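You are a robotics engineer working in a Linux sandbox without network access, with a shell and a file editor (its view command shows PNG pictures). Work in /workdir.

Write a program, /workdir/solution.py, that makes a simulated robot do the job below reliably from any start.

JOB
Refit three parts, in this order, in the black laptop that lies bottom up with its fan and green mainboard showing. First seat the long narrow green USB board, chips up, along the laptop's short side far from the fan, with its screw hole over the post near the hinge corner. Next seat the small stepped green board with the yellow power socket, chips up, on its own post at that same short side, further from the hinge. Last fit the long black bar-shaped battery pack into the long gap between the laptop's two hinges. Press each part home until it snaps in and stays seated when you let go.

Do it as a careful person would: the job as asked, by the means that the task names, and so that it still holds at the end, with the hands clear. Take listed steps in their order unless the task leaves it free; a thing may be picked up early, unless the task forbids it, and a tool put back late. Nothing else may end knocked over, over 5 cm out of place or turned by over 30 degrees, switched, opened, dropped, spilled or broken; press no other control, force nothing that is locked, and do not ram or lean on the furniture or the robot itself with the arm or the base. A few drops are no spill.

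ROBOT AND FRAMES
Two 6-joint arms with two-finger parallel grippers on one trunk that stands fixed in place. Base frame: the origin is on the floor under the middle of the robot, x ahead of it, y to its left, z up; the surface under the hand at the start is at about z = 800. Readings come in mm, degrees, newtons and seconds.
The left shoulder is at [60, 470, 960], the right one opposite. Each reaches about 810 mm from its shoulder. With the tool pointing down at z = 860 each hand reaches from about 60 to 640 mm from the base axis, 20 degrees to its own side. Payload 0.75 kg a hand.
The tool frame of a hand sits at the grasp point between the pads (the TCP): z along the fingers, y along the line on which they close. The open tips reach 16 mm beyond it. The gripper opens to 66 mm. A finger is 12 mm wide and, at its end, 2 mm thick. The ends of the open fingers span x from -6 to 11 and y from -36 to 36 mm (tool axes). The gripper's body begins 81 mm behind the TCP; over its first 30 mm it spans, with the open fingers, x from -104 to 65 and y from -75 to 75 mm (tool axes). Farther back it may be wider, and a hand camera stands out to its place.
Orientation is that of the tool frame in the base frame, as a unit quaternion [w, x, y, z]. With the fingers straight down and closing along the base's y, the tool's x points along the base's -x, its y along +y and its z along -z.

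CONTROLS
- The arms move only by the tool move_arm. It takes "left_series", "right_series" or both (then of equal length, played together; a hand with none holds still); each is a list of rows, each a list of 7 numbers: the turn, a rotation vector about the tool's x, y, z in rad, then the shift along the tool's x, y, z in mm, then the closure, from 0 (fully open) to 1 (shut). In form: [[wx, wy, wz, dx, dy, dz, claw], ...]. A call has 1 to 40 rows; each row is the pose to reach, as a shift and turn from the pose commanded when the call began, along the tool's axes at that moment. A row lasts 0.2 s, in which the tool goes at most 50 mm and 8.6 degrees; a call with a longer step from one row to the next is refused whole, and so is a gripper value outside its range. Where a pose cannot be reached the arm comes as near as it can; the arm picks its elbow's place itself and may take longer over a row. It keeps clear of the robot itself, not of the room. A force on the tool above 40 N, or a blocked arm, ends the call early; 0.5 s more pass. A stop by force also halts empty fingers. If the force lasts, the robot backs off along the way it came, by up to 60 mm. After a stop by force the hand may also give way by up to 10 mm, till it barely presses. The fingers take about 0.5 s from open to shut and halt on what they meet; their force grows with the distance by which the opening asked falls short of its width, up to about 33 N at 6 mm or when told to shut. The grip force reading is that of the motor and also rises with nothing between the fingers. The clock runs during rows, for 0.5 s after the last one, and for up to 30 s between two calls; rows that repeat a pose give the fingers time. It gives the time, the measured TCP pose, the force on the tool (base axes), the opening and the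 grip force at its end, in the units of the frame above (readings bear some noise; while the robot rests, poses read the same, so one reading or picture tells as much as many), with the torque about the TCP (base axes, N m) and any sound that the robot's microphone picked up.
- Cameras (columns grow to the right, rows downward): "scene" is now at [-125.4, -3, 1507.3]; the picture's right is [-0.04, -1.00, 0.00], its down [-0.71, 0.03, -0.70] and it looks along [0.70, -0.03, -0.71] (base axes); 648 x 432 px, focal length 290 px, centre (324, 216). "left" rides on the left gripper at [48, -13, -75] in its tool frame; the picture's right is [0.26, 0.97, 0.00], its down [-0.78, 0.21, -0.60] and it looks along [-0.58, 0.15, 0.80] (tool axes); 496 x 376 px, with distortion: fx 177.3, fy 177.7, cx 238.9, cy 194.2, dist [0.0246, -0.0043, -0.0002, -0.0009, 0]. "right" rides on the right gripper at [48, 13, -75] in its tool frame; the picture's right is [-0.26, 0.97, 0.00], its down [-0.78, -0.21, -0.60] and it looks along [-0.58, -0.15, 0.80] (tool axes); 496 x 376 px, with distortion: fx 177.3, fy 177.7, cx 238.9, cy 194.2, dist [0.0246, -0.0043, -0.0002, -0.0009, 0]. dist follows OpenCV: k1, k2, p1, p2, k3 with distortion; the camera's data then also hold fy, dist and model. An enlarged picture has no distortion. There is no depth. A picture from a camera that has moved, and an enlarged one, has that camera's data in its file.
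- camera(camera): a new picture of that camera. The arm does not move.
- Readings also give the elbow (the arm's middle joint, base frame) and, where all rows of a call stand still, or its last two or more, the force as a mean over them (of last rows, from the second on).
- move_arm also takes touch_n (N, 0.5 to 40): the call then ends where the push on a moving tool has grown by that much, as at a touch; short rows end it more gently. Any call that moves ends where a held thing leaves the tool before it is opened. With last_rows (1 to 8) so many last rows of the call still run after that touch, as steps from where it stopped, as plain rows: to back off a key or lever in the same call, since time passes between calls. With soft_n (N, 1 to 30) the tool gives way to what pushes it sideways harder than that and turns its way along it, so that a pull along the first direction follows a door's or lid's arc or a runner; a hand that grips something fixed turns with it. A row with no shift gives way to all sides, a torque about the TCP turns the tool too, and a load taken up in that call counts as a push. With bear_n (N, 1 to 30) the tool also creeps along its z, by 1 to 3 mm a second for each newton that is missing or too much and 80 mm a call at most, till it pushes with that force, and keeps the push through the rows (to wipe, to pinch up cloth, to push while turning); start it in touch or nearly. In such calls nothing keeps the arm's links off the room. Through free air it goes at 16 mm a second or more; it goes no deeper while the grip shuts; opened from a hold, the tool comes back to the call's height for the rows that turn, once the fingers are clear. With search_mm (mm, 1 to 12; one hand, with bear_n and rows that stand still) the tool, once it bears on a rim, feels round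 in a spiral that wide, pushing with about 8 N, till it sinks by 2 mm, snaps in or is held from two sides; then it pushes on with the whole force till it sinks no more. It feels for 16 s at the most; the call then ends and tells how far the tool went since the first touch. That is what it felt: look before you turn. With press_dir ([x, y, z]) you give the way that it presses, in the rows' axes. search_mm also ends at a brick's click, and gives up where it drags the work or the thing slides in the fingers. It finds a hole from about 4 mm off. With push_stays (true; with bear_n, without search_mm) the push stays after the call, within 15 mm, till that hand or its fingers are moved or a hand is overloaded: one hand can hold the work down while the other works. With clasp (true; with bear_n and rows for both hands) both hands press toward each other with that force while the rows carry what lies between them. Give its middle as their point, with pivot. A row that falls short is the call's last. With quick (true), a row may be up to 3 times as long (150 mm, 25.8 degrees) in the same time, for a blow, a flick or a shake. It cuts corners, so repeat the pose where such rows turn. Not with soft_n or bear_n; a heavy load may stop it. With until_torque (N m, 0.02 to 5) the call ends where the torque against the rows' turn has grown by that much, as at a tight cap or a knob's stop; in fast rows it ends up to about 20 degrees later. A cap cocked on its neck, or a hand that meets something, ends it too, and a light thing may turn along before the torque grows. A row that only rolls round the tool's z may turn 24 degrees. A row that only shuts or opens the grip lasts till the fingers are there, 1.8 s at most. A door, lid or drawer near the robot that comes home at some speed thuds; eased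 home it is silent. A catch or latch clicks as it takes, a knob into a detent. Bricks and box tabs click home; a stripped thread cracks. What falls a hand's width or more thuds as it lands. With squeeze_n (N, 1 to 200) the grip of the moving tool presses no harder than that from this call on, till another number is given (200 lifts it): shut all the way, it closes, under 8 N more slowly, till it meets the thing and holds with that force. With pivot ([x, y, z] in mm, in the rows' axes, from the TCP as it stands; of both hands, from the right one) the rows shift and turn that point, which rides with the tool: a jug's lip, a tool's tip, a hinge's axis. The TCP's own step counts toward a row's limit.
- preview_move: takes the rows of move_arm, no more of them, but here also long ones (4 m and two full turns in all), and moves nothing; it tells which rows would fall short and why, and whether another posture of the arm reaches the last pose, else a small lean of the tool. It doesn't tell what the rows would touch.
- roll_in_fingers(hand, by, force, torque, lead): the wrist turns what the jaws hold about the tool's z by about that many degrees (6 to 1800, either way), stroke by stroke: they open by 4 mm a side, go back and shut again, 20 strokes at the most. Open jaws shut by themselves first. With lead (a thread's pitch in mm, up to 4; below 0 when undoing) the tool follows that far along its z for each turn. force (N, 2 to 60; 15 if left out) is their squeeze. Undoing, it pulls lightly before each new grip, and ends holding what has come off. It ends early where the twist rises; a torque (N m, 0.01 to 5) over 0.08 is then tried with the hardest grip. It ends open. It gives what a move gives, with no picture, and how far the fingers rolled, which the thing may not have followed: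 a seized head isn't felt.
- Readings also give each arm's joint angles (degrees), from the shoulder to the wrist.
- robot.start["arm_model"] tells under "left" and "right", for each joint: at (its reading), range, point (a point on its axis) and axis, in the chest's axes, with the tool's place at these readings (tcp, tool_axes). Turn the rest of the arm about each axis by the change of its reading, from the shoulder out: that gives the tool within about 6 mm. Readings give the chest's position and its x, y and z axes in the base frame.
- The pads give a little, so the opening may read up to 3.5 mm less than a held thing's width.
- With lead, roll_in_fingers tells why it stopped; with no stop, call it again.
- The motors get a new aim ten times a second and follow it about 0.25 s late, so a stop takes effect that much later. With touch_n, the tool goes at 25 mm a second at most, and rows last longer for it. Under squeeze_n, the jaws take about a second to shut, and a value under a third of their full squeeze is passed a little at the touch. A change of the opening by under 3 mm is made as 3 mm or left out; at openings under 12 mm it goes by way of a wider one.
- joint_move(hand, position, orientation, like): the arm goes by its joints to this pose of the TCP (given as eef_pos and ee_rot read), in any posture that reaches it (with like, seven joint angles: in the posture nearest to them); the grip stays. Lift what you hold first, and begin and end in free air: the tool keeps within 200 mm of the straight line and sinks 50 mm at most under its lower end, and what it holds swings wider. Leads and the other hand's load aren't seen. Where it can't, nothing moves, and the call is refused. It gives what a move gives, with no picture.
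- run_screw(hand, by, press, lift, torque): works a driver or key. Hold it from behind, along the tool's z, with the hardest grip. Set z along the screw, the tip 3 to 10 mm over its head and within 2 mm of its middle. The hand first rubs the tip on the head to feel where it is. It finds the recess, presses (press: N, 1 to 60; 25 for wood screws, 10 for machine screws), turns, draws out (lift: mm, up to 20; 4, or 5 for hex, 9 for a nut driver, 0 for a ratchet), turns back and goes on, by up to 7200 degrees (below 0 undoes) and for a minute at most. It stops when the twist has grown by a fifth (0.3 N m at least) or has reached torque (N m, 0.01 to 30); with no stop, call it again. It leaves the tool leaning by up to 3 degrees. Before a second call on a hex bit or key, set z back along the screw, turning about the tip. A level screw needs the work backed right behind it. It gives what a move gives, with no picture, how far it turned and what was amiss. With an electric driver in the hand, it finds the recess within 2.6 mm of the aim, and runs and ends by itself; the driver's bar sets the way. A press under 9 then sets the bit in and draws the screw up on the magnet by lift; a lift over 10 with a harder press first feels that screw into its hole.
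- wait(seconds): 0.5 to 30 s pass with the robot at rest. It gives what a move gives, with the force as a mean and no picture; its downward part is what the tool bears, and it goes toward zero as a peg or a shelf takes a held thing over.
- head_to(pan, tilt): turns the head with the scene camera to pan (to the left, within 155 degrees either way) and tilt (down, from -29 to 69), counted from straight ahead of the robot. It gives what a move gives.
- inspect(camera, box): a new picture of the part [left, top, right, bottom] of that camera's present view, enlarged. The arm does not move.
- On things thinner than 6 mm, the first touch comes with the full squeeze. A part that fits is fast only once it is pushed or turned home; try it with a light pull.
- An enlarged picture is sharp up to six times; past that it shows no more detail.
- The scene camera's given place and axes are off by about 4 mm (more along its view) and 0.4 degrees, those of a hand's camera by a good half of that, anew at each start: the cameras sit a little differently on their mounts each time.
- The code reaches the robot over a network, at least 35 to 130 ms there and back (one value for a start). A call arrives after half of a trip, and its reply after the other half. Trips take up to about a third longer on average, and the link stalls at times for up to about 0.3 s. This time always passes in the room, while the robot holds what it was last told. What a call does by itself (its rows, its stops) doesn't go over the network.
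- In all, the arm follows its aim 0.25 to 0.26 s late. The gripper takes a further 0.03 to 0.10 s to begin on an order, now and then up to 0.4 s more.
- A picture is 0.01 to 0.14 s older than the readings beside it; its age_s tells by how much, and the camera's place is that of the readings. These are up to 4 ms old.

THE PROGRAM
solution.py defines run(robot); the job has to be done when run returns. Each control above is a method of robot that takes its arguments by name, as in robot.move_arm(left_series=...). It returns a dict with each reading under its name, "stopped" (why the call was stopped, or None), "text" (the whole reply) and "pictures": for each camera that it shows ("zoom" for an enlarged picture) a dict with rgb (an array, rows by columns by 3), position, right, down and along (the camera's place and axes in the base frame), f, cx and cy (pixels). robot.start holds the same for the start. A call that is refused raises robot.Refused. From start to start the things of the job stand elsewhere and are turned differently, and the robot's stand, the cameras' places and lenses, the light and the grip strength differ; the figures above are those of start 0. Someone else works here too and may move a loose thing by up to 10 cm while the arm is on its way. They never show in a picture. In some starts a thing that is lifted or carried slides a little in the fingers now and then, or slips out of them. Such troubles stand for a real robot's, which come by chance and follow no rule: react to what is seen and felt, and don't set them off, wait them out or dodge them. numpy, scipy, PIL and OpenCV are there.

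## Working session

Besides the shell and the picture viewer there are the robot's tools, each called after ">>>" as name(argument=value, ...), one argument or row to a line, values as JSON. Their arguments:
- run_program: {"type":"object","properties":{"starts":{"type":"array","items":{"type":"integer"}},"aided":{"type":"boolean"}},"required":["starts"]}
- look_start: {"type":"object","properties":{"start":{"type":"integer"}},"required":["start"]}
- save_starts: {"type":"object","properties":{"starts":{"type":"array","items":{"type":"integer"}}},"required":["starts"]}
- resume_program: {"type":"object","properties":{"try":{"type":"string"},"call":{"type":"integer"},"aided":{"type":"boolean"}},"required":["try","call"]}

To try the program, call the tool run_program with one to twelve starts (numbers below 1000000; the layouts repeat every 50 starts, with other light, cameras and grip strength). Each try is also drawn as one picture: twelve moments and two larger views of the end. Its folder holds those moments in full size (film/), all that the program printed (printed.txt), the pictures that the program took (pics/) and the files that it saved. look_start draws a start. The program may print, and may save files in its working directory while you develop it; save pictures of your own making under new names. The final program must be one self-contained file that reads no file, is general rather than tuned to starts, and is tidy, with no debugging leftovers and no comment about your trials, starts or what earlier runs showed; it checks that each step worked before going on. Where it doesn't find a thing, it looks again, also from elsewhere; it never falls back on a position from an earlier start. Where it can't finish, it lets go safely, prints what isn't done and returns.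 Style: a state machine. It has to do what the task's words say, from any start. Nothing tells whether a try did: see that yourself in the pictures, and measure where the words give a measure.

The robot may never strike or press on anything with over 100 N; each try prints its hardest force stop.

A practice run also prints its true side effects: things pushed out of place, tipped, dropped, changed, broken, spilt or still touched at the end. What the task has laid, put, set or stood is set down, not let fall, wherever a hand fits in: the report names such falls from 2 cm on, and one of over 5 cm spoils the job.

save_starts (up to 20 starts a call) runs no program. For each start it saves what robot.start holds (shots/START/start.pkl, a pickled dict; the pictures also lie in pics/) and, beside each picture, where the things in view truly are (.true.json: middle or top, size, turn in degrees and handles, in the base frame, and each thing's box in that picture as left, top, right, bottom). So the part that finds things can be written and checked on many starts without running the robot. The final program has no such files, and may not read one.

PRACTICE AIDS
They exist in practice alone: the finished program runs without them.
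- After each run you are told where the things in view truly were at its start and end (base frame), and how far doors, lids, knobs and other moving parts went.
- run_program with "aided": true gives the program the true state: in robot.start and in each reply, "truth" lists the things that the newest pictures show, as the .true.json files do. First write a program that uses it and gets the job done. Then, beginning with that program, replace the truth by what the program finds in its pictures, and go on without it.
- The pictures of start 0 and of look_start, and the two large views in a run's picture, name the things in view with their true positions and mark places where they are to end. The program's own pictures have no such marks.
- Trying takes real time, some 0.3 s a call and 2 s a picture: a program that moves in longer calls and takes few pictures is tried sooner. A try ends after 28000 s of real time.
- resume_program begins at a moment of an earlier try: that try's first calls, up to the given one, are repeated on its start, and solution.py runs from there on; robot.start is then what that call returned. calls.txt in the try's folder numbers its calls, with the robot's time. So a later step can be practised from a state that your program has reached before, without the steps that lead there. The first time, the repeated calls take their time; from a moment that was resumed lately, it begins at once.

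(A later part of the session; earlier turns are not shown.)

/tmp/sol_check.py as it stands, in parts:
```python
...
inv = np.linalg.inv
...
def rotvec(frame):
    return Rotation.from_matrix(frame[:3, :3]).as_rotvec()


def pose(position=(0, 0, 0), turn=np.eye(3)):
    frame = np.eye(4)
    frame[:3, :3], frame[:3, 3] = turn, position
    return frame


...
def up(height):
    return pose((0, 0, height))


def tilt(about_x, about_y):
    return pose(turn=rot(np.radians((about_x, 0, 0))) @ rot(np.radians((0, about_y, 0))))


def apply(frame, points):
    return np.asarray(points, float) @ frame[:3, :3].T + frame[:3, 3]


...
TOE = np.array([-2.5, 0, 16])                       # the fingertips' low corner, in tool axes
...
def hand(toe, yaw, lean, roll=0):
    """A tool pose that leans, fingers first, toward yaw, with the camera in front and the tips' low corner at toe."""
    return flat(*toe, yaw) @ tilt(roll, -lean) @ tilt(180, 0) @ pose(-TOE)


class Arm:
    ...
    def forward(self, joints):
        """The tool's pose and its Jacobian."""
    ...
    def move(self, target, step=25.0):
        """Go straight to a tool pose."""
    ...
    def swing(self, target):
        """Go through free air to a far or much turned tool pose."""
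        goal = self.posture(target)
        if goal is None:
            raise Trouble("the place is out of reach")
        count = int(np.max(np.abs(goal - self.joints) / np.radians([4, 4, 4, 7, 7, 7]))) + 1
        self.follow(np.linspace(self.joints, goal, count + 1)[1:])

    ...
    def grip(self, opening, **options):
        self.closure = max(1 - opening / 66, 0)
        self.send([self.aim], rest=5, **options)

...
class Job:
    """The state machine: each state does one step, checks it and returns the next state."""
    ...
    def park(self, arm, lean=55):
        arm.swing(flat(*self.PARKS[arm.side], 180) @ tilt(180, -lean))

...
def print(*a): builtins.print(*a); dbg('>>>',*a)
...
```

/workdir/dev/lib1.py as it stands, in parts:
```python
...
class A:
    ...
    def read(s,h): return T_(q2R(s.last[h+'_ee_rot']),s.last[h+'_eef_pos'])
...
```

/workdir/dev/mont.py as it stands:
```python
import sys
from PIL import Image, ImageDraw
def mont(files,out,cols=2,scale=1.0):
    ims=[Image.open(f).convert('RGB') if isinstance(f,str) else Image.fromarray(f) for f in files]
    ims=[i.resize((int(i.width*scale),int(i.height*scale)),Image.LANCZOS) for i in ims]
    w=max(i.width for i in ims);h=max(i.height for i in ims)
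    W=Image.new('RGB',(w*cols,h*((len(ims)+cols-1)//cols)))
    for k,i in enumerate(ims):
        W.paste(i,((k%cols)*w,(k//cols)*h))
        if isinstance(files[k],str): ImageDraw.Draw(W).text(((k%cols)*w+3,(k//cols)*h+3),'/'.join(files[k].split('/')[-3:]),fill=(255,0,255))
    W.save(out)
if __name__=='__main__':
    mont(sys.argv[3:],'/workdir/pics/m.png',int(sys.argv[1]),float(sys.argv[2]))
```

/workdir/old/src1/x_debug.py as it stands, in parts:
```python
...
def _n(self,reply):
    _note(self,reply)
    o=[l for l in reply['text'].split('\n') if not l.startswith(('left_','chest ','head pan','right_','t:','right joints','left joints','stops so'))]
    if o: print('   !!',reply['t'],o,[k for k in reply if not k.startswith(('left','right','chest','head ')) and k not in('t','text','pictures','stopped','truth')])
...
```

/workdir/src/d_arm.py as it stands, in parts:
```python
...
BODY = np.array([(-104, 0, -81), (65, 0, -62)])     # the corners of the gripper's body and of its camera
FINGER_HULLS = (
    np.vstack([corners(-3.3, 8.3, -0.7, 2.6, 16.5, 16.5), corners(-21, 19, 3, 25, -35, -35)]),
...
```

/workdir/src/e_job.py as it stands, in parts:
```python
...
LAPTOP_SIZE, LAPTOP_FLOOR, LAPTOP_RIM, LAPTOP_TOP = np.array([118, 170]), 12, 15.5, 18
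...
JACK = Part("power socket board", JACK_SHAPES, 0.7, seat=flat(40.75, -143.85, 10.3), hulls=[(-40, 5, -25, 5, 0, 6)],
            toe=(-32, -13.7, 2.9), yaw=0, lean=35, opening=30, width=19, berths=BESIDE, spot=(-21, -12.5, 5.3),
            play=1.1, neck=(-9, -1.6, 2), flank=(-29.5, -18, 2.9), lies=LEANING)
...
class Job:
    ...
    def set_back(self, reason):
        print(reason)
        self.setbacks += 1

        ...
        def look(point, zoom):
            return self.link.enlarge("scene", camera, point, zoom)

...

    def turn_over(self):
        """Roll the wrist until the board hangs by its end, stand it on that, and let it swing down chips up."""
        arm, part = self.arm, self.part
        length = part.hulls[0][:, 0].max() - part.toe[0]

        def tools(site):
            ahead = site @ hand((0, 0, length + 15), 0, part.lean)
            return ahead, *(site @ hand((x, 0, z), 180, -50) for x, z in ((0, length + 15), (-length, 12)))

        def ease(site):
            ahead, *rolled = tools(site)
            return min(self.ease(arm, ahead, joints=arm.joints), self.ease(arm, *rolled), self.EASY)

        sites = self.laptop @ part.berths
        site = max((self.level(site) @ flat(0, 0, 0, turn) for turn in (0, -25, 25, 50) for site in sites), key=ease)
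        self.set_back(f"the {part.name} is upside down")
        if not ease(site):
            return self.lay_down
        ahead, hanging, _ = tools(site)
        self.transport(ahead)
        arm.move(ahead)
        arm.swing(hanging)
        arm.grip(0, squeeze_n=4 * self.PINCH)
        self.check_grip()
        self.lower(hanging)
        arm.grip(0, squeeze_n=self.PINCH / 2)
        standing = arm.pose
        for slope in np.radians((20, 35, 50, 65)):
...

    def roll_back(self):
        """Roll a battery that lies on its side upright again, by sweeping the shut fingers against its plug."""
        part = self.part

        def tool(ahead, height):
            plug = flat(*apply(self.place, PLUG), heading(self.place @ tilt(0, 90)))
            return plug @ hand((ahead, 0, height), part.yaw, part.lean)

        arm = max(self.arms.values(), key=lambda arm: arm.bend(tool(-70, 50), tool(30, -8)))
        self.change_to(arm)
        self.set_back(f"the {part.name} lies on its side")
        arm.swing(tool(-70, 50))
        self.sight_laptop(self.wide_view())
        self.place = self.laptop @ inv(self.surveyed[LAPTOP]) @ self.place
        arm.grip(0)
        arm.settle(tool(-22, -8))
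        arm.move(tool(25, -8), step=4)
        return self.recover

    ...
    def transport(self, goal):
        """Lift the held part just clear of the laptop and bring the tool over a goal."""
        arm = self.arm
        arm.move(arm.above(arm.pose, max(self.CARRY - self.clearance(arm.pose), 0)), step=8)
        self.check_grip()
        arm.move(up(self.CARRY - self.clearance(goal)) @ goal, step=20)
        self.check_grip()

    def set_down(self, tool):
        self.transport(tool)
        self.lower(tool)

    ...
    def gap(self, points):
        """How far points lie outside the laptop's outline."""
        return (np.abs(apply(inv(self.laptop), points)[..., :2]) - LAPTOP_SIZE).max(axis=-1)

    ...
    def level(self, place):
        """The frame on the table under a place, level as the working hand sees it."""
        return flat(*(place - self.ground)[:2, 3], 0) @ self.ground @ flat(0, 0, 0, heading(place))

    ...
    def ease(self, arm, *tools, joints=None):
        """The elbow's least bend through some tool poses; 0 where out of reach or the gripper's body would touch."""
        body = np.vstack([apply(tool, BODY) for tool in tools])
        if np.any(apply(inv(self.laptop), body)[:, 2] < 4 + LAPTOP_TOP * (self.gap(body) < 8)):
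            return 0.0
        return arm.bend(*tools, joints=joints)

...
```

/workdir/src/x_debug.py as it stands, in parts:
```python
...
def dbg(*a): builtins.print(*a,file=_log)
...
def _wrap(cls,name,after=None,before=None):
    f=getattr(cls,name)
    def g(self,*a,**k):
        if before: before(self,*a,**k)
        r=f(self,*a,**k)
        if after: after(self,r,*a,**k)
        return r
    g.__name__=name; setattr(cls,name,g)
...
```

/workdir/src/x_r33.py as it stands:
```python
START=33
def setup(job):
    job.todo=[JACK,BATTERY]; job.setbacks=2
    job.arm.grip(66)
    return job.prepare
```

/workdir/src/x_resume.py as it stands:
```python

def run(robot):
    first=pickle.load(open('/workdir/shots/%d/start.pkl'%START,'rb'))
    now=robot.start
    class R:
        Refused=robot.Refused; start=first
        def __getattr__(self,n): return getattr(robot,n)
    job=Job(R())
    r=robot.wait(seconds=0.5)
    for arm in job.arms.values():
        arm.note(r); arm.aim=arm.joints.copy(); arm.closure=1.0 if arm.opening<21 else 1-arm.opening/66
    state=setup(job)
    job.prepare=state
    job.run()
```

View /workdir/runs/069_start33/film.png

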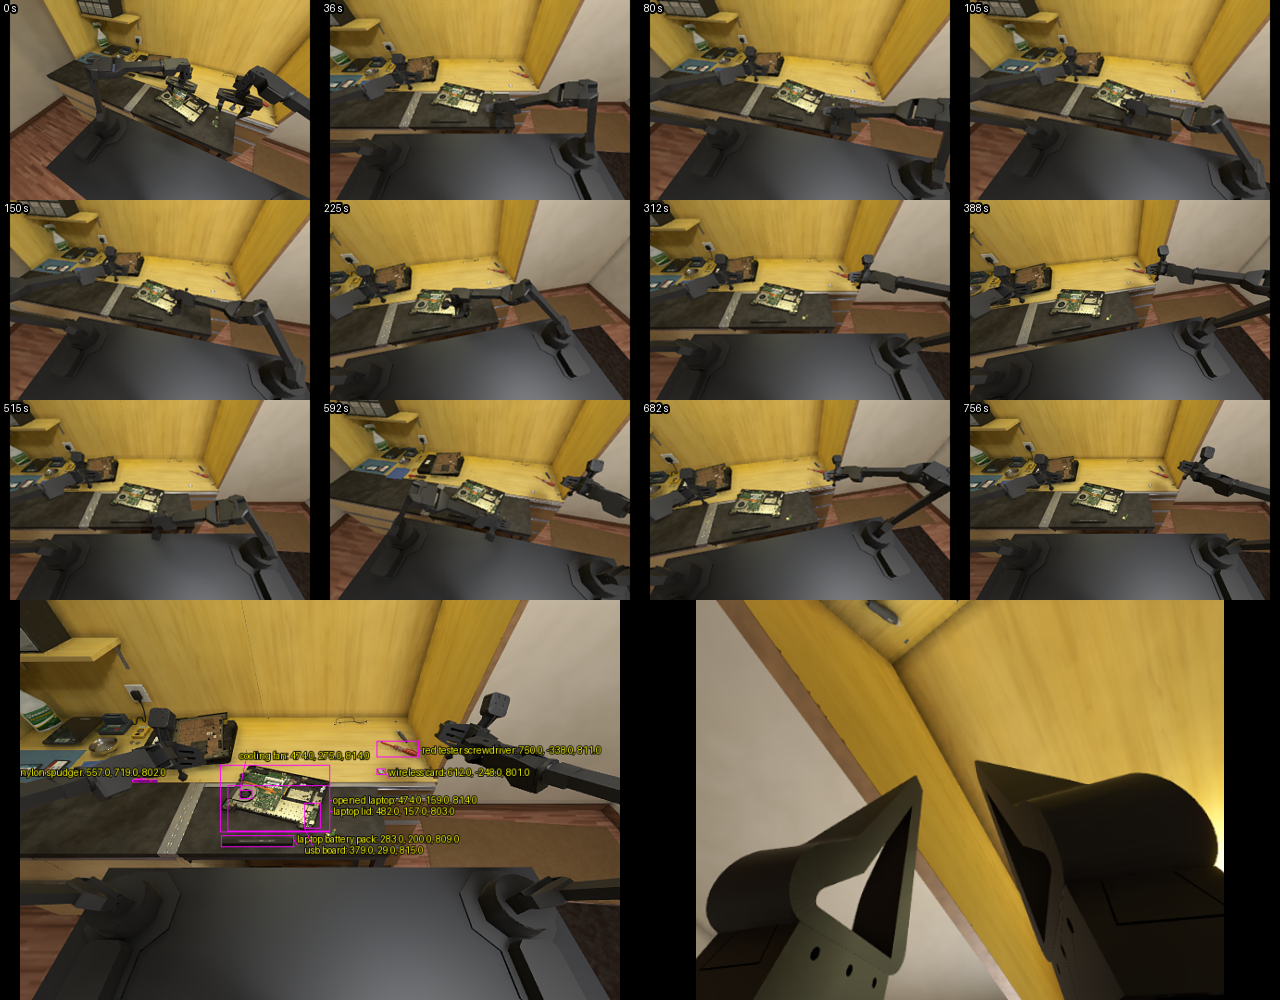

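```bash
cd /workdir && grep -h "meet the robot" runs/069_start33/log.txt | head -2 | cut -c1-500; grep -l "meet the robot" runs/*/log.txt | wc -l; grep -l "meet the robot" runs/*/log.txt | tail; cat dev/layouts.py | head -20; cat > src/exp7.py <<'E'

def run(robot):
    job=Job(robot); arm=job.arms['right']; job.park(job.arms['left'])
    arm.swing(hand((380,-100,900),0,30))
    def prev(T):
        cur=arm.forward(arm.aim)[0]; st=inv(cur)@T
        r=robot.preview_move(right_series=[[*rotvec(st).tolist(),*st[:3,3].tolist(),0.5]])
        return r['text']
    print(prev(hand((250,-50,803),0,38))); print(prev(hand((400,-50,803),0,38)))
    out=[]
    for y,z,yaw,lean in [(-50,803,0,l) for l in (0,15,25,35,41,55)]+[(-50,803,yw,l) for yw in (-90,-45,-20,20,45,90) for l in (15,38)]+[(-50,803,180,l) for l in (0,15,-30,-50)]+[(-50,z,0,38) for z in (830,860,900)]+[(-50,860,180,-50),(-150,803,0,38),(100,803,0,38)]:
        lo,hi=150,400
        for _ in range(6):
            m=(lo+hi)/2
            t=prev(hand((m,y,z),yaw,lean))
            if 'body' in t: lo=m
            else: hi=m
        print('LIM',y,z,yaw,lean,round(hi),prev(hand((hi,y,z),yaw,lean))[:70].replace('\n',' '))
E
./mk src/exp7.py
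```

```text
   !! 269.8 move_arm ["right hand out of reach, approached as far as the arm can: row 1 (row 1: the arm would meet the robot's body; short by 4.0 mm and 0.0 degrees)"] None None
   !! 335.4 move_arm ["left hand out of reach, approached as far as the arm can: row 1 (row 1: the arm would meet the robot's body; short by 5.0 mm and 1.0 degrees)"] None None
1
runs/069_start33/log.txt
# laptop x,y,turn ; usb x,y   (truth of starts 30..39 and saved shots)
import glob,json
L=[(528,172,-82,460,-99),(567,103,-86,510,-199),(501,135,-93,460,-149),(474,159,-106,410,-99),(518,33,-85,460,-199),(535,168,-71,460,-99),(560,172,-91,510,-149),(572,109,-86,510,-149),(563,99,-86,510,-149),(497,111,-65,410,-149)]
for f in sorted(glob.glob('/workdir/shots/*/pics/*scene*.true.json')):
    t={x['name']:x for x in json.load(open(f))['things']}
    if 'opened laptop' in t and 'usb board' in t:
        a,b=t['opened laptop'],t['usb board']; L.append((*a['centre'][:2],a['yaw'],*b['centre'][:2]))
```

>>> run_program(
  starts=[0],
)

```text
start 0: the program ran to its end; ended at 28 s after 201 calls; force stops 0; side effects: none; picture: runs/070_start0/film.png
truly, at the start (base frame, mm): opened laptop middle [495.0, 77.0, 814.0], turned -91.0 degrees; usb board middle [460.0, -199.0, 803.0], turned -90.0 degrees; laptop battery pack middle [333.0, 100.0, 809.0], turned -90.0 degrees; power jack board middle [578.0, -192.0, 803.0], turned -90.0 degrees; cooling fan middle [464.0, 189.0, 814.0], turned to -0.0 degrees (shut 0.0, open 360.0); laptop lid middle [504.0, 77.0, 803.0], turned to -0.0 degrees (shut 0.0, open 135.0); wireless card middle [662.0, -348.0, 801.0], turned -78.0 degrees; clock battery middle [550.0, 240.0, 819.0], turned -91.0 degrees
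truly, at the end (base frame, mm): opened laptop middle [495.0, 77.0, 814.0], turned -91.0 degrees; usb board middle [460.0, -199.0, 803.0], turned -90.0 degrees; black aerial lead middle [493.0, -22.0, 811.0]; grey aerial lead middle [498.0, -25.0, 811.0]; laptop battery pack middle [333.0, 100.0, 809.0], turned -90.0 degrees; laptop lid middle [504.0, 77.0, 803.0], turned to -0.0 degrees (shut 0.0, open 135.0); clock battery middle [550.0, 240.0, 819.0], turned -91.0 degrees; cooling fan middle [464.0, 189.0, 814.0], turned to -0.0 degrees (shut 0.0, open 360.0); nylon spudger middle [607.0, 619.0, 802.0], turned -89.0 degrees; wireless card middle [662.0, -348.0, 801.0], turned -78.0 degrees; dust brush middle [635.0, 625.0, 808.0], turned -86.0 degrees
truly, parts that move: cooling fan turns from 0 (shut) to 360 (open) degrees: -0 at the start, -0 to -0 on the way, -0 at the end; laptop lid turns from 0 (shut) to 135 (open) degrees: -0 at the start, -0 to -0 on the way, -0 at the end
right hand would fall short: row 1 (row 1: the arm would meet the robot's body; short by 5.0 mm and 0.0 degrees; no clear posture reaches the last pose from here; it does with the tool turned by [-8.0, 11.0, -7.0] degrees about the base axes)
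every row is in reach
LIM -50 803 0 0 185 every row is in reach
LIM -50 803 0 15 193 every row is in reach
LIM -50 803 0 25 201 every row is in reach
LIM -50 803 0 35 212 every row is in reach
LIM -50 803 0 41 338 every row is in reach
LIM -50 803 0 55 349 every row is in reach
LIM -50 803 -90 15 220 every row is in reach
LIM -50 803 -90 38 228 every row is in reach
LIM -50 803 -45 15 220 every row is in reach
LIM -50 803 -45 38 275 every row is in reach
LIM -50 803 -20 15 209 every row is in reach
LIM -50 803 -20 38 275 every row is in reach
LIM -50 803 20 15 205 every row is in reach
LIM -50 803 20 38 314 every row is in reach
LIM -50 803 45 15 220 every row is in reach
LIM -50 803 45 38 295 every row is in reach
LIM -50 803 90 15 173 right hand would fall short: row 1 (row 1: joint 6 at its end (1 is at
LIM -50 803 90 38 170 right hand would fall short: row 1 (row 1: joint 6 at its end (1 is at
LIM -50 803 180 0 154 right hand would fall short: row 1 (row 1: joint 6 at its end (1 is at
LIM -50 803 180 15 154 right hand would fall short: row 1 (row 1: joint 6 at its end (1 is at
LIM -50 803 180 -30 154 right hand would fall short: row 1 (row 1: joint 6 at its end (1 is at
LIM -50 803 180 -50 162 right hand would fall short: row 1 (row 1: joint 6 at its end (1 is at
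LIM -50 830 0 38 173 every row is in reach
LIM -50 860 0 38 154 every row is in reach
LIM -50 900 0 38 154 every row is in reach
LIM -50 860 180 -50 154 right hand would fall short: row 1 (row 1: joint 6 at its end (1 is at
LIM -150 803 0 38 322 every row is in reach
LIM 100 803 0 38 326 every row is in reach
```

```bash
cd /workdir && python3 - <<'E'
p='src/e_job.py'; s=open(p).read()
old='''        if np.any(apply(inv(self.laptop), body)[:, 2] < 4 + LAPTOP_TOP * (self.gap(body) < 8)):
            return 0.0
'''
new='''        floor = np.maximum(LAPTOP_TOP * (self.gap(body) < 8), STAND_TOP * (body[:, 0] < STAND_FRONT))
        if np.any(apply(inv(self.laptop), body)[:, 2] < floor + 4):
            return 0.0
'''
assert old in s; s=s.replace(old,new); open(p,'w').write(s)
p='src/d_arm.py'; s=open(p).read()
old='''FINGER_HULLS = ('''
new='''STAND_FRONT, STAND_TOP = 195, 24                    # how far out and how high the arms shun the robot's stand
FINGER_HULLS = ('''
assert old in s; s=s.replace(old,new,1); open(p,'w').write(s)
E
./mk src/x_debug.py src/x_resume.py src/x_r33.py
```

```text
(no output)
```

>>> resume_program(
  try="066_start33",
  call=133,
)

```text
start 33: the program ran to its end; ended at 482 s after 248 calls; force stops 0; side effects: jack board tipped; jack board is still touched; picture: runs/071_start33/film.png
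truly, at the start (base frame, mm): opened laptop middle [474.0, 159.0, 814.0], turned -106.0 degrees; laptop battery pack middle [283.0, 200.0, 809.0], turned -90.0 degrees; black aerial lead middle [446.0, 64.0, 811.0]; grey aerial lead middle [451.0, 60.0, 811.0]; laptop lid middle [482.0, 157.0, 803.0], turned to -0.0 degrees (shut 0.0, open 135.0); cooling fan middle [474.0, 275.0, 814.0], turned to -0.0 degrees (shut 0.0, open 360.0); usb board middle [410.0, -99.0, 803.0], turned -90.0 degrees; clock battery middle [570.0, 302.0, 819.0], turned -106.0 degrees; power jack board middle [528.0, -92.0, 803.0], turned -90.0 degrees
truly, at the end (base frame, mm): opened laptop middle [474.0, 159.0, 814.0], turned -106.0 degrees; power jack board middle [447.0, -324.0, 1005.0], turned -91.0 degrees; cooling fan middle [474.0, 275.0, 814.0], turned to -0.0 degrees (shut 0.0, open 360.0); clock battery middle [570.0, 302.0, 819.0], turned -106.0 degrees; wireless card middle [612.0, -248.0, 801.0], turned -78.0 degrees; laptop lid middle [482.0, 157.0, 803.0], turned to -0.0 degrees (shut 0.0, open 135.0); laptop battery pack middle [283.0, 200.0, 809.0], turned -90.0 degrees; red tester screwdriver middle [750.0, -338.0, 811.0], turned -123.0 degrees; usb board middle [379.0, 29.0, 815.0], turned -106.0 degrees; nylon spudger middle [557.0, 719.0, 802.0], turned -89.0 degrees
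truly, parts that move: laptop lid turns from 0 (shut) to 135 (open) degrees: -0 at the start, -0 to -0 on the way, -0 at the end; cooling fan turns from 0 (shut) to 360 (open) degrees: -0 at the start, -0 to -0 on the way, -0 at the end; right top drawer slides from 0 (shut) to 340 (open) mm: 0 at the start, 0 to 0 on the way, 0 at the end
the power socket board is upside down
turn_over: the right arm was stopped: stopped in row 5 (right hand): the held thing left the tool; the commanded pose is now the measured one
the power socket board is upside down
turn_over: the right arm was stopped: stopped in row 5 (right hand): the held thing left the tool; the commanded pose is now the measured one
the power socket board is upside down
turn_over: the power socket board has slipped in the fingers
lay_down: the power socket board has slipped in the fingers
Not done: power socket board, battery pack
```

```bash
cd /workdir && ./lg 071 33 "== lay_down" | grep -v " search " | head -120; ls runs/071_start33 | head -80 | tr '\n' ' '
```

```text
== lay_down 213.6 jack
cant [0 0] bend 57 now [44 49 61 -10 56 -138]
== recover 230.6 jack
== survey 241.5 jack
spot laptop 24 ('', array([476.97, 159.35, 800 , 0 , 0 , -16.37])) 0.90
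spot jack 26 ('back', array([373.39, -63.94, 800 , 0 , 0 , -17.63])) 0.91
spot bat 28 ('', array([277.01, 200.68, 800 , 0 , 0 , -0.35])) 0.89
== plan 242.7 jack
plan right lean 38 False [81, 81]
== approach 242.7 jack
grasp_pose [-0 -38 -0] bend 79
== grasp 254.7 jack
30 g 0.92 [5.7 -4.6 55.1] [1.4 0.5 2.8] F [1.74 5.38 0.57] 29.4
31 g 0.91 [-0.9 -0.3 17.4] [-0.3 -0.4 0.1] F [0.51 1.56 -2.83] 29.4
32 g 0.90 [-0.7 -0.1 7.8] [0.2 -0.6 0.1] F [1.13 4.17 4.78] 29.4
33 g 0.90 [0.7 -1.7 2.5] [-0.2 0.1 -0] F [-4.76 -16.3 3.97] 29.4
34 g 0.89 [0.4 0.3 1.3] [0.5 0 0.1] F [-3.01 -7.69 5.7] 29.4
35 g 0.89 [0.1 -0.4 1.3] [0.4 0 0] F [-0.82 -2.57 -2.03] 29.4
36 g 0.89 [0.2 0.7 1.3] [0.8 0 0.3] F [-2.07 -3.43 5.14] 29.4
37 g 0.89 [0.3 0.6 1.4] [0.8 -0 0.2] F [-1.57 -3.58 -1.89] 29.7
38 g 0.90 [0.2 0.7 1.3] [0.8 -0 0.3] F [-2.23 -4.2 5.31] 29.4
39 g 0.90 [0.3 0.8 1.3] [0.8 0 0.4] F [-2.87 -5.35 6.35] 29.2
40 g 0.91 [-0.3 -0.1 1] [0.8 -0.4 -0.4] F [-2.96 -6.93 5.19] 20.0
== turn_over 275.9 jack
>>> the jack is upside down
 !! 282.4 move_arm ['stopped in row 5 (right hand): the held thing left the tool; the commanded pose is now the measured one'] None stopped in row 5 (
>>> turn_over: the right arm was stopped: stopped in row 5 (right hand): the held thing left the tool; the commanded pose is now the measured one
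== recover 282.4 jack
== survey 294.3 jack
spot laptop 42 ('', array([476.52, 159.28, 800 , 0 , 0 , -16.36])) 0.90
spot jack 44 ('back', array([421.03, -103.01, 800 , 0 , 0 , 3.73])) 0.89
spot bat 46 ('', array([276.6 , 200.56, 800 , 0 , 0 , -0.14])) 0.89
== plan 295.5 jack
plan right lean 38 False [95, 82]
== approach 295.5 jack
grasp_pose [-0 -38 -0] bend 100
== grasp 308.6 jack
48 g 0.91 [8.3 -5.2 56.6] [0.8 0.2 2] F [-0.24 -1.2 0.2] 28.9
49 g 0.88 [0.3 -0.6 16.4] [0 -0 0.3] F [-2.4 -5.98 -3.99] 28.9
50 g 0.90 [-0.4 -0.6 8.5] [0.4 -0.7 -0.3] F [-0.93 -3.12 -4.17] 28.9
51 g 0.89 [-0.1 -0.9 5.8] [0.4 -0.6 0.1] F [-4 -9.44 4.64] 28.9
52 g 0.89 [-0.9 -0.2 1.7] [0.2 -0.1 0.2] F [-4.76 -11.47 4.74] 28.9
53 g 0.88 [-0.2 0 1.4] [0.3 0.1 0.2] F [-5.72 -8.74 6.49] 28.9
54 g 0.89 [0.2 0.3 1.4] [0.4 0.3 0.3] F [-5.17 -8.92 7.01] 28.9
55 g 0.87 [0.4 0.5 1.4] [0.3 0.3 0.2] F [-6.25 -10.55 8.06] 28.6
56 g 0.89 [0.5 0.4 1.5] [0.4 0.4 0.2] F [-1.17 -1.45 -1.45] 28.9
57 g 0.90 [0.6 0.2 1.6] [0.3 0.5 0.1] F [-8.06 -14.14 9.08] 28.6
58 g 0.89 [-0.4 -0.1 1.2] [0.5 0.1 -0.3] F [-5.56 -7.71 8.13] 20.0
== turn_over 332.5 jack
>>> the jack is upside down
 !! 334.8 move_arm ['stopped in row 5 (right hand): the held thing left the tool; the commanded pose is now the measured one'] None stopped in row 5 (
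>>> turn_over: the right arm was stopped: stopped in row 5 (right hand): the held thing left the tool; the commanded pose is now the measured one
== recover 334.8 jack
== survey 348.1 jack
spot laptop 60 ('', array([477.34, 159.42, 800 , 0 , 0 , -16.37])) 0.90
spot jack 62 ('back', array([428.76, -95.22, 800 , 0 , 0 , 40.33])) 0.88
spot bat 64 ('', array([277.16, 200.71, 800 , 0 , 0 , -0.13])) 0.88
== plan 349.4 jack
plan right lean 25 True [46, 80]
== approach 349.4 jack
grasp_pose [-0 -25 -0] bend 54
== grasp 367.3 jack
66 g 0.93 [-30.3 -11.1 54.1] [1.5 -1.5 0.9] F [0.6 1.74 0.21] 31.6
67 g 0.90 [1.6 0.9 17] [-0.2 0.4 -0.3] F [0.16 0.47 -2.03] 31.6
68 g 0.90 [-0.3 0.3 7.5] [0.1 -0 -0.3] F [-2.81 -2.31 3.41] 31.6
69 g 0.88 [-0.9 0.2 3.9] [0.5 -0.3 -0.1] F [-4.24 -3.61 5.33] 31.6
70 g 0.88 [-0.2 0.4 0.6] [0.9 -0.3 0.1] F [-2.33 -2.88 5.5] 31.6
71 g 0.85 [-0.6 0.1 -0.6] [0.8 -0.9 -0.6] F [-2.49 -2.06 4.7] 20.0
== lay_down 390.0 jack
cant [0 0] bend 82 now [50 26 107 -15 22 -158]
== recover 406.2 jack
== survey 418.0 jack
spot laptop 73 ('', array([476.54, 159.3 , 800 , 0 , 0 , -16.37])) 0.90
spot jack 75 ('back', array([376.72, -62.6 , 800 , 0 , 0 , -17.77])) 0.89
spot bat 77 ('', array([276.56, 200.58, 800 , 0 , 0 , -0.11])) 0.91
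== plan 419.4 jack
plan right lean 38 False [80, 82]
== approach 419.4 jack
grasp_pose [-0 -38 -0] bend 79
== grasp 431.7 jack
79 g 0.92 [5.5 -3 55.7] [1 0.5 2.4] F [0.44 1.26 0.12] 31.1
80 g 0.91 [-0.4 -0.6 16.9] [-0.3 0.2 -0] F [0.37 1.95 -1.65] 31.1
81 g 0.91 [-0.6 -0 8.5] [0.1 -0.2 0] F [1.72 4.19 -3.65] 31.1
82 g 0.89 [0.7 -0.4 7.3] [0.1 0.3 0.2] F [-2.62 -9.4 3.92] 31.1
83 g 0.90 [-0 0 3.1] [0.3 0.2 0.2] F [-1.83 -5.92 4.1] 31.1
84 g 0.89 [-0.5 1.1 2.6] [0.8 0.1 0.4] F [1.18 4.24 4.57] 31.1
85 g 0.90 [-0.6 0.8 1.2] [0.8 0 0.3] F [-3.6 -9.79 4.9] 31.3
86 g 0.90 [-0.7 0.4 1.5] [0.7 0 -0.2] F [0.01 0.75 -1.62] 31.3
87 g 0.89 [-0.6 0.4 1.4] [0.7 -0.1 -0.1] F [-1.59 0.71 5.71] 31.3
88 g 0.89 [-0.7 0.4 1.3] [0.8 0.2 0.3] F [-4.44 -8.7 5.94] 31.1
89 g 0.91 [-1.3 -0 0.8] [-0.2 -1.2 -0.4] F [-1.26 1.81 6.61] 20.0
== turn_over 457.0 jack
>>> the jack is upside down
>>> turn_over: the jack has slipped in the fingers
== recover 469.8 jack
== lay_down 471.5 jack
cant [15 0] bend 93 now [72 41 83 -56 70 115]
>>> lay_down: the jack has slipped in the fingers
== recover 473.1 jack
== finish 479.9 jack
>>> Not done: jack, bat
calls.txt film film.png log.txt pics printed.txt solution.py v004.jpg v006.jpg v007.jpg v008.jpg v009.jpg v011.jpg v012.jpg v013.jpg v015.jpg v016.jpg v017.jpg v018.jpg v019.jpg v020.jpg v021.jpg v022.jpg v024.jpg v026.jpg v028.jpg v029.jpg v030.jpg v031.jpg v032.jpg v033.jpg v034.jpg v035.jpg v036.jpg v037.jpg v038.jpg v039.jpg v040.jpg v042.jpg v044.jpg v046.jpg v047.jpg v048.jpg v049.jpg v050.jpg v051.jpg v052.jpg v053.jpg v054.jpg v055.jpg v056.jpg v057.jpg v058.jpg v060.jpg v062.jpg v064.jpg v065.jpg v066.jpg v067.jpg v068.jpg v069.jpg v070.jpg v071.jpg v073.jpg v075.jpg v077.jpg v078.jpg v079.jpg v080.jpg v081.jpg v082.jpg v083.jpg v084.jpg v085.jpg v086.jpg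 v087.jpg v088.jpg v089.jpg 
```

View /workdir/runs/071_start33/film.png

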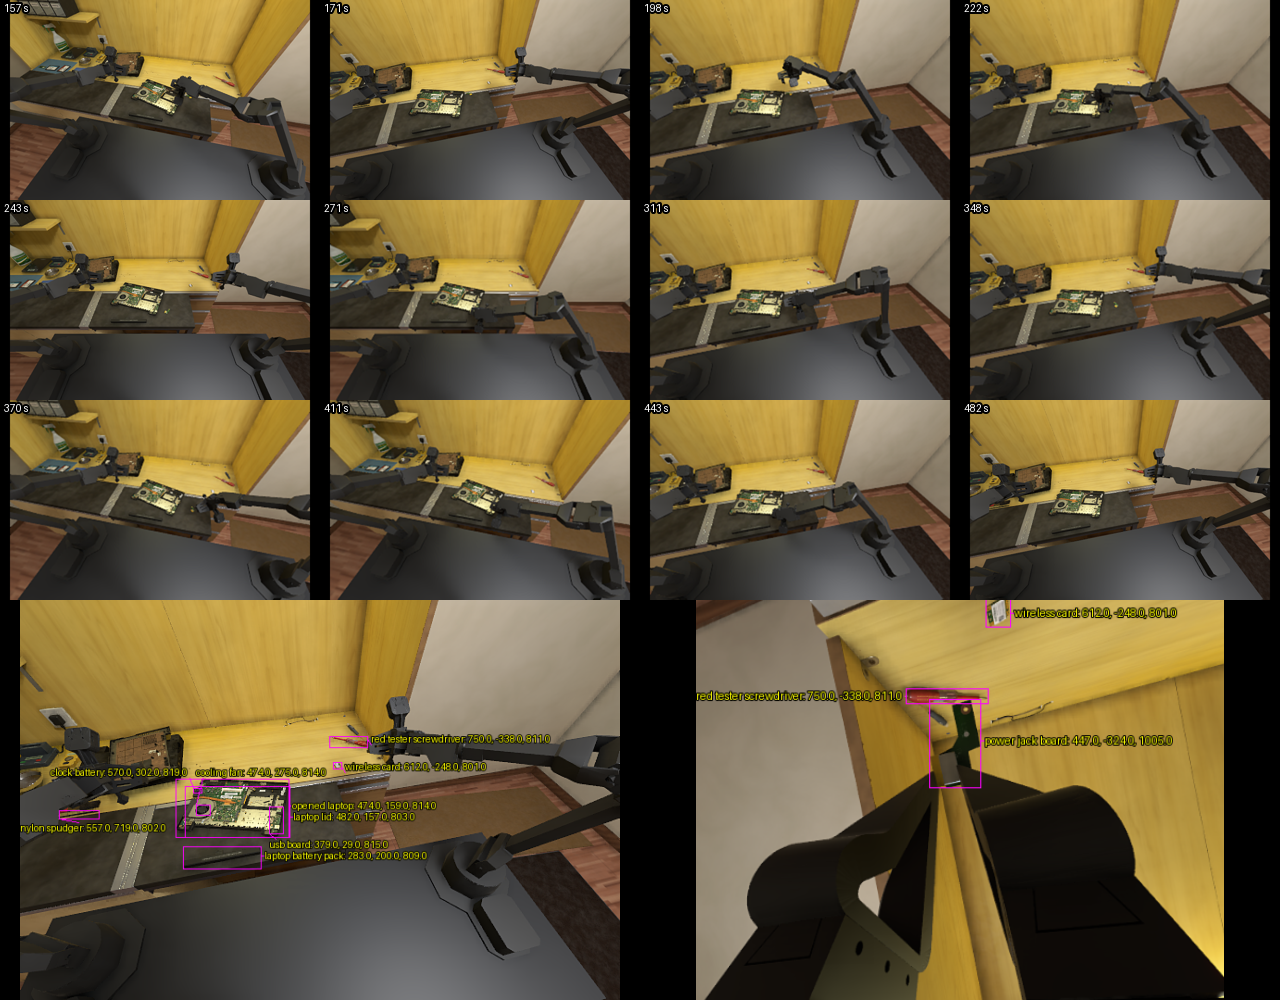

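```bash
cd /workdir && cp -r src old/src10 && python3 - <<'E'
import re
p='src/e_job.py'; s=open(p).read()
a=s.index('    def turn_over(self):'); b=s.index('    def roll_back(self):')
s=s[:a]+'''    def turn_over(self):
        """Squeeze a board that is upside down, just over the table, until it rolls on edge in the fingers."""
        self.set_back(f"the {self.part.name} is upside down")
        self.transport(self.level(self.seat) @ inv(self.held))
        self.arm.grip(0, squeeze_n=4 * self.PINCH)
        return self.topple if self.arm.opening < self.span - 3 else self.lay_down

    def topple(self):
        """Stand a board that has rolled on edge in the fingers on the table, and tip it over chips up."""
        arm, part, pivot = self.arm, self.part, pose(self.part.toe)
        way = 1 if part.front else -1
        self.held, self.span = self.held @ pivot @ tilt(90, 0) @ inv(pivot), arm.opening
        tools = [up(10) @ self.level(berth) @ hand(part.toe, part.yaw, 30, way * roll)
                 for roll in (30, 22) for berth in (self.berth, *self.laptop @ part.berths)]
        self.set_down(max(tools, key=lambda tool: min(self.ease(arm, tool, joints=arm.joints), self.EASY)))
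        arm.grip(24)
        arm.move(pose(-15 * way * self.berth[:3, 1] + (0, 0, 6)) @ arm.pose, step=4)
        return self.recover

'''+s[b:]
open(p,'w').write(s)
E
cat > src/x_flip.py <<'E'

_init=Job.__init__
def _i(self,robot): _init(self,robot); self.todo=self.todo[1:2]
Job.__init__=_i
def snap(self,tag):
    p=self.arm.look(apply(self.arm.pose,TOE),2.0); cv2.imwrite('t%03d_%s.jpg'%(p.n,tag),p.rgb[...,::-1]); dbg('SNAP',p.n,tag,self.arm.opening)
_carry=Job.carry; _n=[0]
def carry(self):
    _n[0]+=1
    if _n[0]>1: return _carry(self)
    self.transport(self.level(self.berth) @ inv(self.held)); snap(self,'lift')
    self.arm.grip(0, squeeze_n=24); snap(self,'squeeze')
    if self.arm.opening>self.span-3: self.arm.grip(0,squeeze_n=200); snap(self,'hard')
    JACK.front=True
    try: return self.topple()
    finally: JACK.front=None
Job.carry=carry
_wrap(Job,'topple',lambda self,r: snap(self,'toppled'),before=lambda self: snap(self,'rolled'))
_wrap(Job,'lower',lambda self,r,t: snap(self,'lowered'))
E
./mk src/x_debug.py src/x_flip.py
```

```text
(no output)
```

>>> run_program(
  starts=[0,3],
)

```text
start 0: the program ran to its end; ended at 158 s after 125 calls; force stops 0; side effects: none; picture: runs/072_start0/film.png
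truly, at the start (base frame, mm): opened laptop middle [495.0, 77.0, 814.0], turned -91.0 degrees; usb board middle [460.0, -199.0, 803.0], turned -90.0 degrees; laptop battery pack middle [333.0, 100.0, 809.0], turned -90.0 degrees; power jack board middle [578.0, -192.0, 803.0], turned -90.0 degrees; cooling fan middle [464.0, 189.0, 814.0], turned to -0.0 degrees (shut 0.0, open 360.0); laptop lid middle [504.0, 77.0, 803.0], turned to -0.0 degrees (shut 0.0, open 135.0); wireless card middle [662.0, -348.0, 801.0], turned -78.0 degrees; clock battery middle [550.0, 240.0, 819.0], turned -91.0 degrees
truly, at the end (base frame, mm): opened laptop middle [495.0, 77.0, 814.0], turned -91.0 degrees; usb board middle [460.0, -199.0, 803.0], turned -90.0 degrees; clock battery middle [550.0, 240.0, 819.0], turned -91.0 degrees; cooling fan middle [464.0, 189.0, 814.0], turned to 0.0 degrees (shut 0.0, open 360.0); wireless card middle [662.0, -348.0, 801.0], turned -78.0 degrees; power jack board middle [515.0, -77.0, 814.0], turned -91.0 degrees; nylon spudger middle [607.0, 619.0, 802.0], turned -89.0 degrees; laptop battery pack middle [333.0, 100.0, 809.0], turned -90.0 degrees; laptop lid middle [504.0, 77.0, 803.0], turned to -0.0 degrees (shut 0.0, open 135.0); dust brush middle [635.0, 625.0, 808.0], turned -86.0 degrees; grey aerial lead middle [498.0, -25.0, 811.0]; black aerial lead middle [493.0, -22.0, 811.0]; grey aerial plug middle [509.0, 27.0, 811.0], turned -60.0 degrees; red tester screwdriver middle [800.0, -438.0, 811.0], turned -123.0 degrees; old laptop middle [831.0, 479.0, 823.0], turned -85.0 degrees
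truly, parts that move: cooling fan turns from 0 (shut) to 360 (open) degrees: -0 at the start, -0 to -0 on the way, 0 at the end; laptop lid turns from 0 (shut) to 135 (open) degrees: -0 at the start, -0 to -0 on the way, -0 at the end; right top drawer slides from 0 (shut) to 340 (open) mm: 0 at the start, 0 to 0 on the way, 0 at the end
All three parts are seated.

start 3: the program ran to its end; ended at 133 s after 102 calls; force stops 0; side effects: jack board tipped; jack board is still touched; picture: runs/072_start3/film.png
truly, at the start (base frame, mm): opened laptop middle [534.0, 197.0, 814.0], turned -93.0 degrees; laptop battery pack middle [333.0, 200.0, 809.0], turned -90.0 degrees; usb board middle [460.0, -99.0, 803.0], turned -90.0 degrees; black aerial lead middle [529.0, 98.0, 811.0]; grey aerial lead middle [535.0, 95.0, 811.0]; cooling fan middle [506.0, 310.0, 814.0], turned to -0.0 degrees (shut 0.0, open 360.0); laptop lid middle [543.0, 197.0, 803.0], turned to -0.0 degrees (shut 0.0, open 135.0); power jack board middle [578.0, -92.0, 803.0], turned -90.0 degrees; clock battery middle [593.0, 358.0, 819.0], turned -93.0 degrees
truly, at the end (base frame, mm): opened laptop middle [534.0, 197.0, 814.0], turned -93.0 degrees; power jack board middle [435.0, 365.0, 1014.0], turned 93.0 degrees; cooling fan middle [506.0, 310.0, 814.0], turned to -0.0 degrees (shut 0.0, open 360.0); clock battery middle [593.0, 358.0, 819.0], turned -93.0 degrees; laptop battery pack middle [333.0, 200.0, 809.0], turned -90.0 degrees; laptop lid middle [543.0, 197.0, 803.0], turned to -0.0 degrees (shut 0.0, open 135.0); usb board middle [460.0, -99.0, 803.0], turned -90.0 degrees; wireless card middle [662.0, -248.0, 801.0], turned -78.0 degrees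; black aerial lead middle [529.0, 98.0, 811.0]; grey aerial lead middle [535.0, 95.0, 811.0]; red tester screwdriver middle [800.0, -338.0, 811.0], turned -123.0 degrees
truly, parts that move: cooling fan turns from 0 (shut) to 360 (open) degrees: -0 at the start, -0 to -0 on the way, -0 at the end; laptop lid turns from 0 (shut) to 135 (open) degrees: -0 at the start, -0 to -0 on the way, -0 at the end; right top drawer slides from 0 (shut) to 340 (open) mm: 0 at the start, 0 to 0 on the way, 0 at the end
carry: the way is out of reach
lay_down: the power socket board cannot be brought to its place as it is held
lay_down: the power socket board cannot be brought to its place as it is held
lay_down: the power socket board cannot be brought to its place as it is held
lay_down: the power socket board cannot be brought to its place as it is held
lay_down: the power socket board cannot be brought to its place as it is held
Not done: power socket board
```

```bash
cd /workdir && ./lg 072 0 "== carry" | grep -v " search " | head -24;  ./lg 072 3 "== plan" | grep -v " search " | head -50; python3 dev/mont.py 6 0.42 runs/072_start0/t*.jpg runs/072_start3/t*.jpg
```

```text
== carry 104.9 jack
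cant [0 0] bend 77 now [36 38 89 -42 31 -110]
== land 109.3 jack
cant [0 0] bend 79 now [51 41 77 -38 46 -105]
31 s 0.85 0.94*4 [5.1 0.5 20.4] [-0.7 -0.2 -0.1] toe [-32.4 -13.8 1.7] F [-12.87 -16.54 2.1] 20.0
32 s 0.80 0.96 [-0.4 0.4 10.1] [0.2 -0.2 -0.1] toe [-32.5 -13.8 1.9] F [2.46 3.35 -1.4] 20.0
33 s 0.79 0.96 [0.9 1.2 10.4] [0.6 -0.8 0] toe [-32.5 -13.8 2] F [2.32 3.81 4.69] 20.0
34 s 0.83 0.97 [-1.1 -1.4 8] [-0.3 -0.3 -0.1] toe [-32.5 -13.8 2] F [6.88 9.07 -1.65] 20.0
35 s 0.83 0.97 [-0.5 -0.7 6.3] [-0.1 -0.4 0.4] toe [-32.5 -13.8 2] F [9.72 13.18 -2.47] 20.0
36 s 0.84 0.96 [-0.8 -0.3 4.3] [0.3 -0.4 0.4] toe [-32.4 -13.8 1.9] F [2.04 2.8 4.6] 20.0
== release 117.2 jack
== inspect 121.7 jack
38 s 0.85 0.97 [-0.1 -0.1 1.1] [-0.1 -2.5 -0.2] toe [-32.1 -14.3 29.7] F [4.29 4.82 -7.57] 40.0
== press 123.7 jack
tip 0 lean 33 bend 76
40 s 0.85 0.97 [-0 -0 1] [-0.2 -2.4 -0.2] toe [-20.9 -13 19.8] F [-0.03 -0.71 -9.16] 40.0
 push 4 F [5.22 5.42 7.39] [508.9 -79.4 816.2]
 !! 143.3 move_arm ['heard: snap'] snap None
 push 7 F [10.63 12.18 10.26] [508.5 -79.6 815.5]
 push 1 F [2.7 3.43 6.66] [508.6 -79.6 815.6]
== inspect 146.7 jack
42 s 0.83 0.97 [0 0.1 -0.1] [-0.5 -0.4 -0.1] toe [-20.5 -12.7 35] F [6.21 8.54 -6.7] 40.5
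== next_part 148.7 jack
== finish 150.4 
== plan 9.6 jack
plan right lean 35 True [69, 0]
== approach 9.6 jack
grasp_pose [-0 -35 -0] bend 65
== grasp 22.8 jack
8 g 0.81 [-4.4 -3.8 52.8] [2 0.4 0.2] F [0.62 1.55 3.15] 30.0
9 g 0.84 [-0.3 -2 16.6] [0.6 -0.9 0.2] F [4.8 5.84 -1.77] 30.0
10 g 0.84 [0.2 -1 8.1] [-0.1 0.2 -0.3] F [-10.82 -11.19 -0.39] 30.0
11 g 0.84 [-0.4 -0.5 3.5] [-0.1 0.1 -0.1] F [-8.65 -9.03 4.46] 30.0
12 g 0.85 [-0.9 -0.2 -0.7] [-0.2 -0.1 -0.1] F [-9.78 -10.51 4.27] 30.0
13 g 0.83 [-1.2 -0.2 -2.4] [-0.6 -0 -0.6] F [-5.87 -6.74 3.17] 20.2
== lay_down 41.5 jack
cant [0 0] bend 80 now [45 51 64 -37 47 -113]
SNAP 14 lowered 20.2
== recover 56.2 jack
== survey 68.2 jack
spot laptop 16 ('', array([534.28, 190.97, 800 , 0 , 0 , -2.81])) 0.95
spot jack 18 ('', array([429.3 , -22.19, 800 , 0 , 0 , -2.33])) 0.89
== plan 69.5 jack
plan left lean 35 False [63, 57]
== approach 72.7 jack
grasp_pose [-0 -35 -0] bend 68
== grasp 82.1 jack
20 g 0.88 [-5.7 -15.8 51.2] [-0 -1 -1.4] F [-4.43 10.24 1.91] 30.0
21 g 0.91*4 [-1 3.7 18.2] [-1.9 0.5 -1.1] F [-1.13 3.9 -2.57] 30.0
22 g 0.90 [0.4 0.6 8.1] [-0 -0.4 0.2] F [2.23 -7.25 -1.76] 30.0
23 g 0.90 [1.8 0.8 6.8] [0.2 0.1 0.1] F [-2.36 5.59 4.41] 30.0
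24 g 0.90 [-0 1.1 6.7] [0.6 -0.1 0.2] F [1.13 -1.37 -1.01] 30.0
25 g 0.90 [-1.3 0.1 4.7] [0.4 -0.2 -0.3] F [-2.94 7.32 3.14] 30.0
26 g 0.91 [-0.7 0.9 1.7] [0.5 -0.2 -0.3] F [-4.94 9.54 4.19] 30.0
27 g 0.90 [-0 -0.9 1] [-0 -0.1 -0] F [-0.88 0.43 4.87] 30.0
28 g 0.85 [0.2 0.1 -0.9] [1.8 0.7 1.2] F [-2.47 4.81 4.11] 20.2
SNAP 29 lift 20.2
SNAP 30 squeeze 19.7
SNAP 31 hard 19.4
SNAP 32 rolled 19.4
== topple 110.7 jack
>>> carry: the way is out of reach
== recover 112.3 jack
== lay_down 114.1 jack
>>> lay_down: the jack cannot be brought to its place as it is held
== recover 114.1 jack
== lay_down 115.8 jack
>>> lay_down: the jack cannot be brought to its place as it is held
== recover 115.8 jack
== lay_down 117.6 jack
>>> lay_down: the jack cannot be brought to its place as it is held
== recover 117.6 jack
== lay_down 119.4 jack
>>> lay_down: the jack cannot be brought to its place as it is held
```

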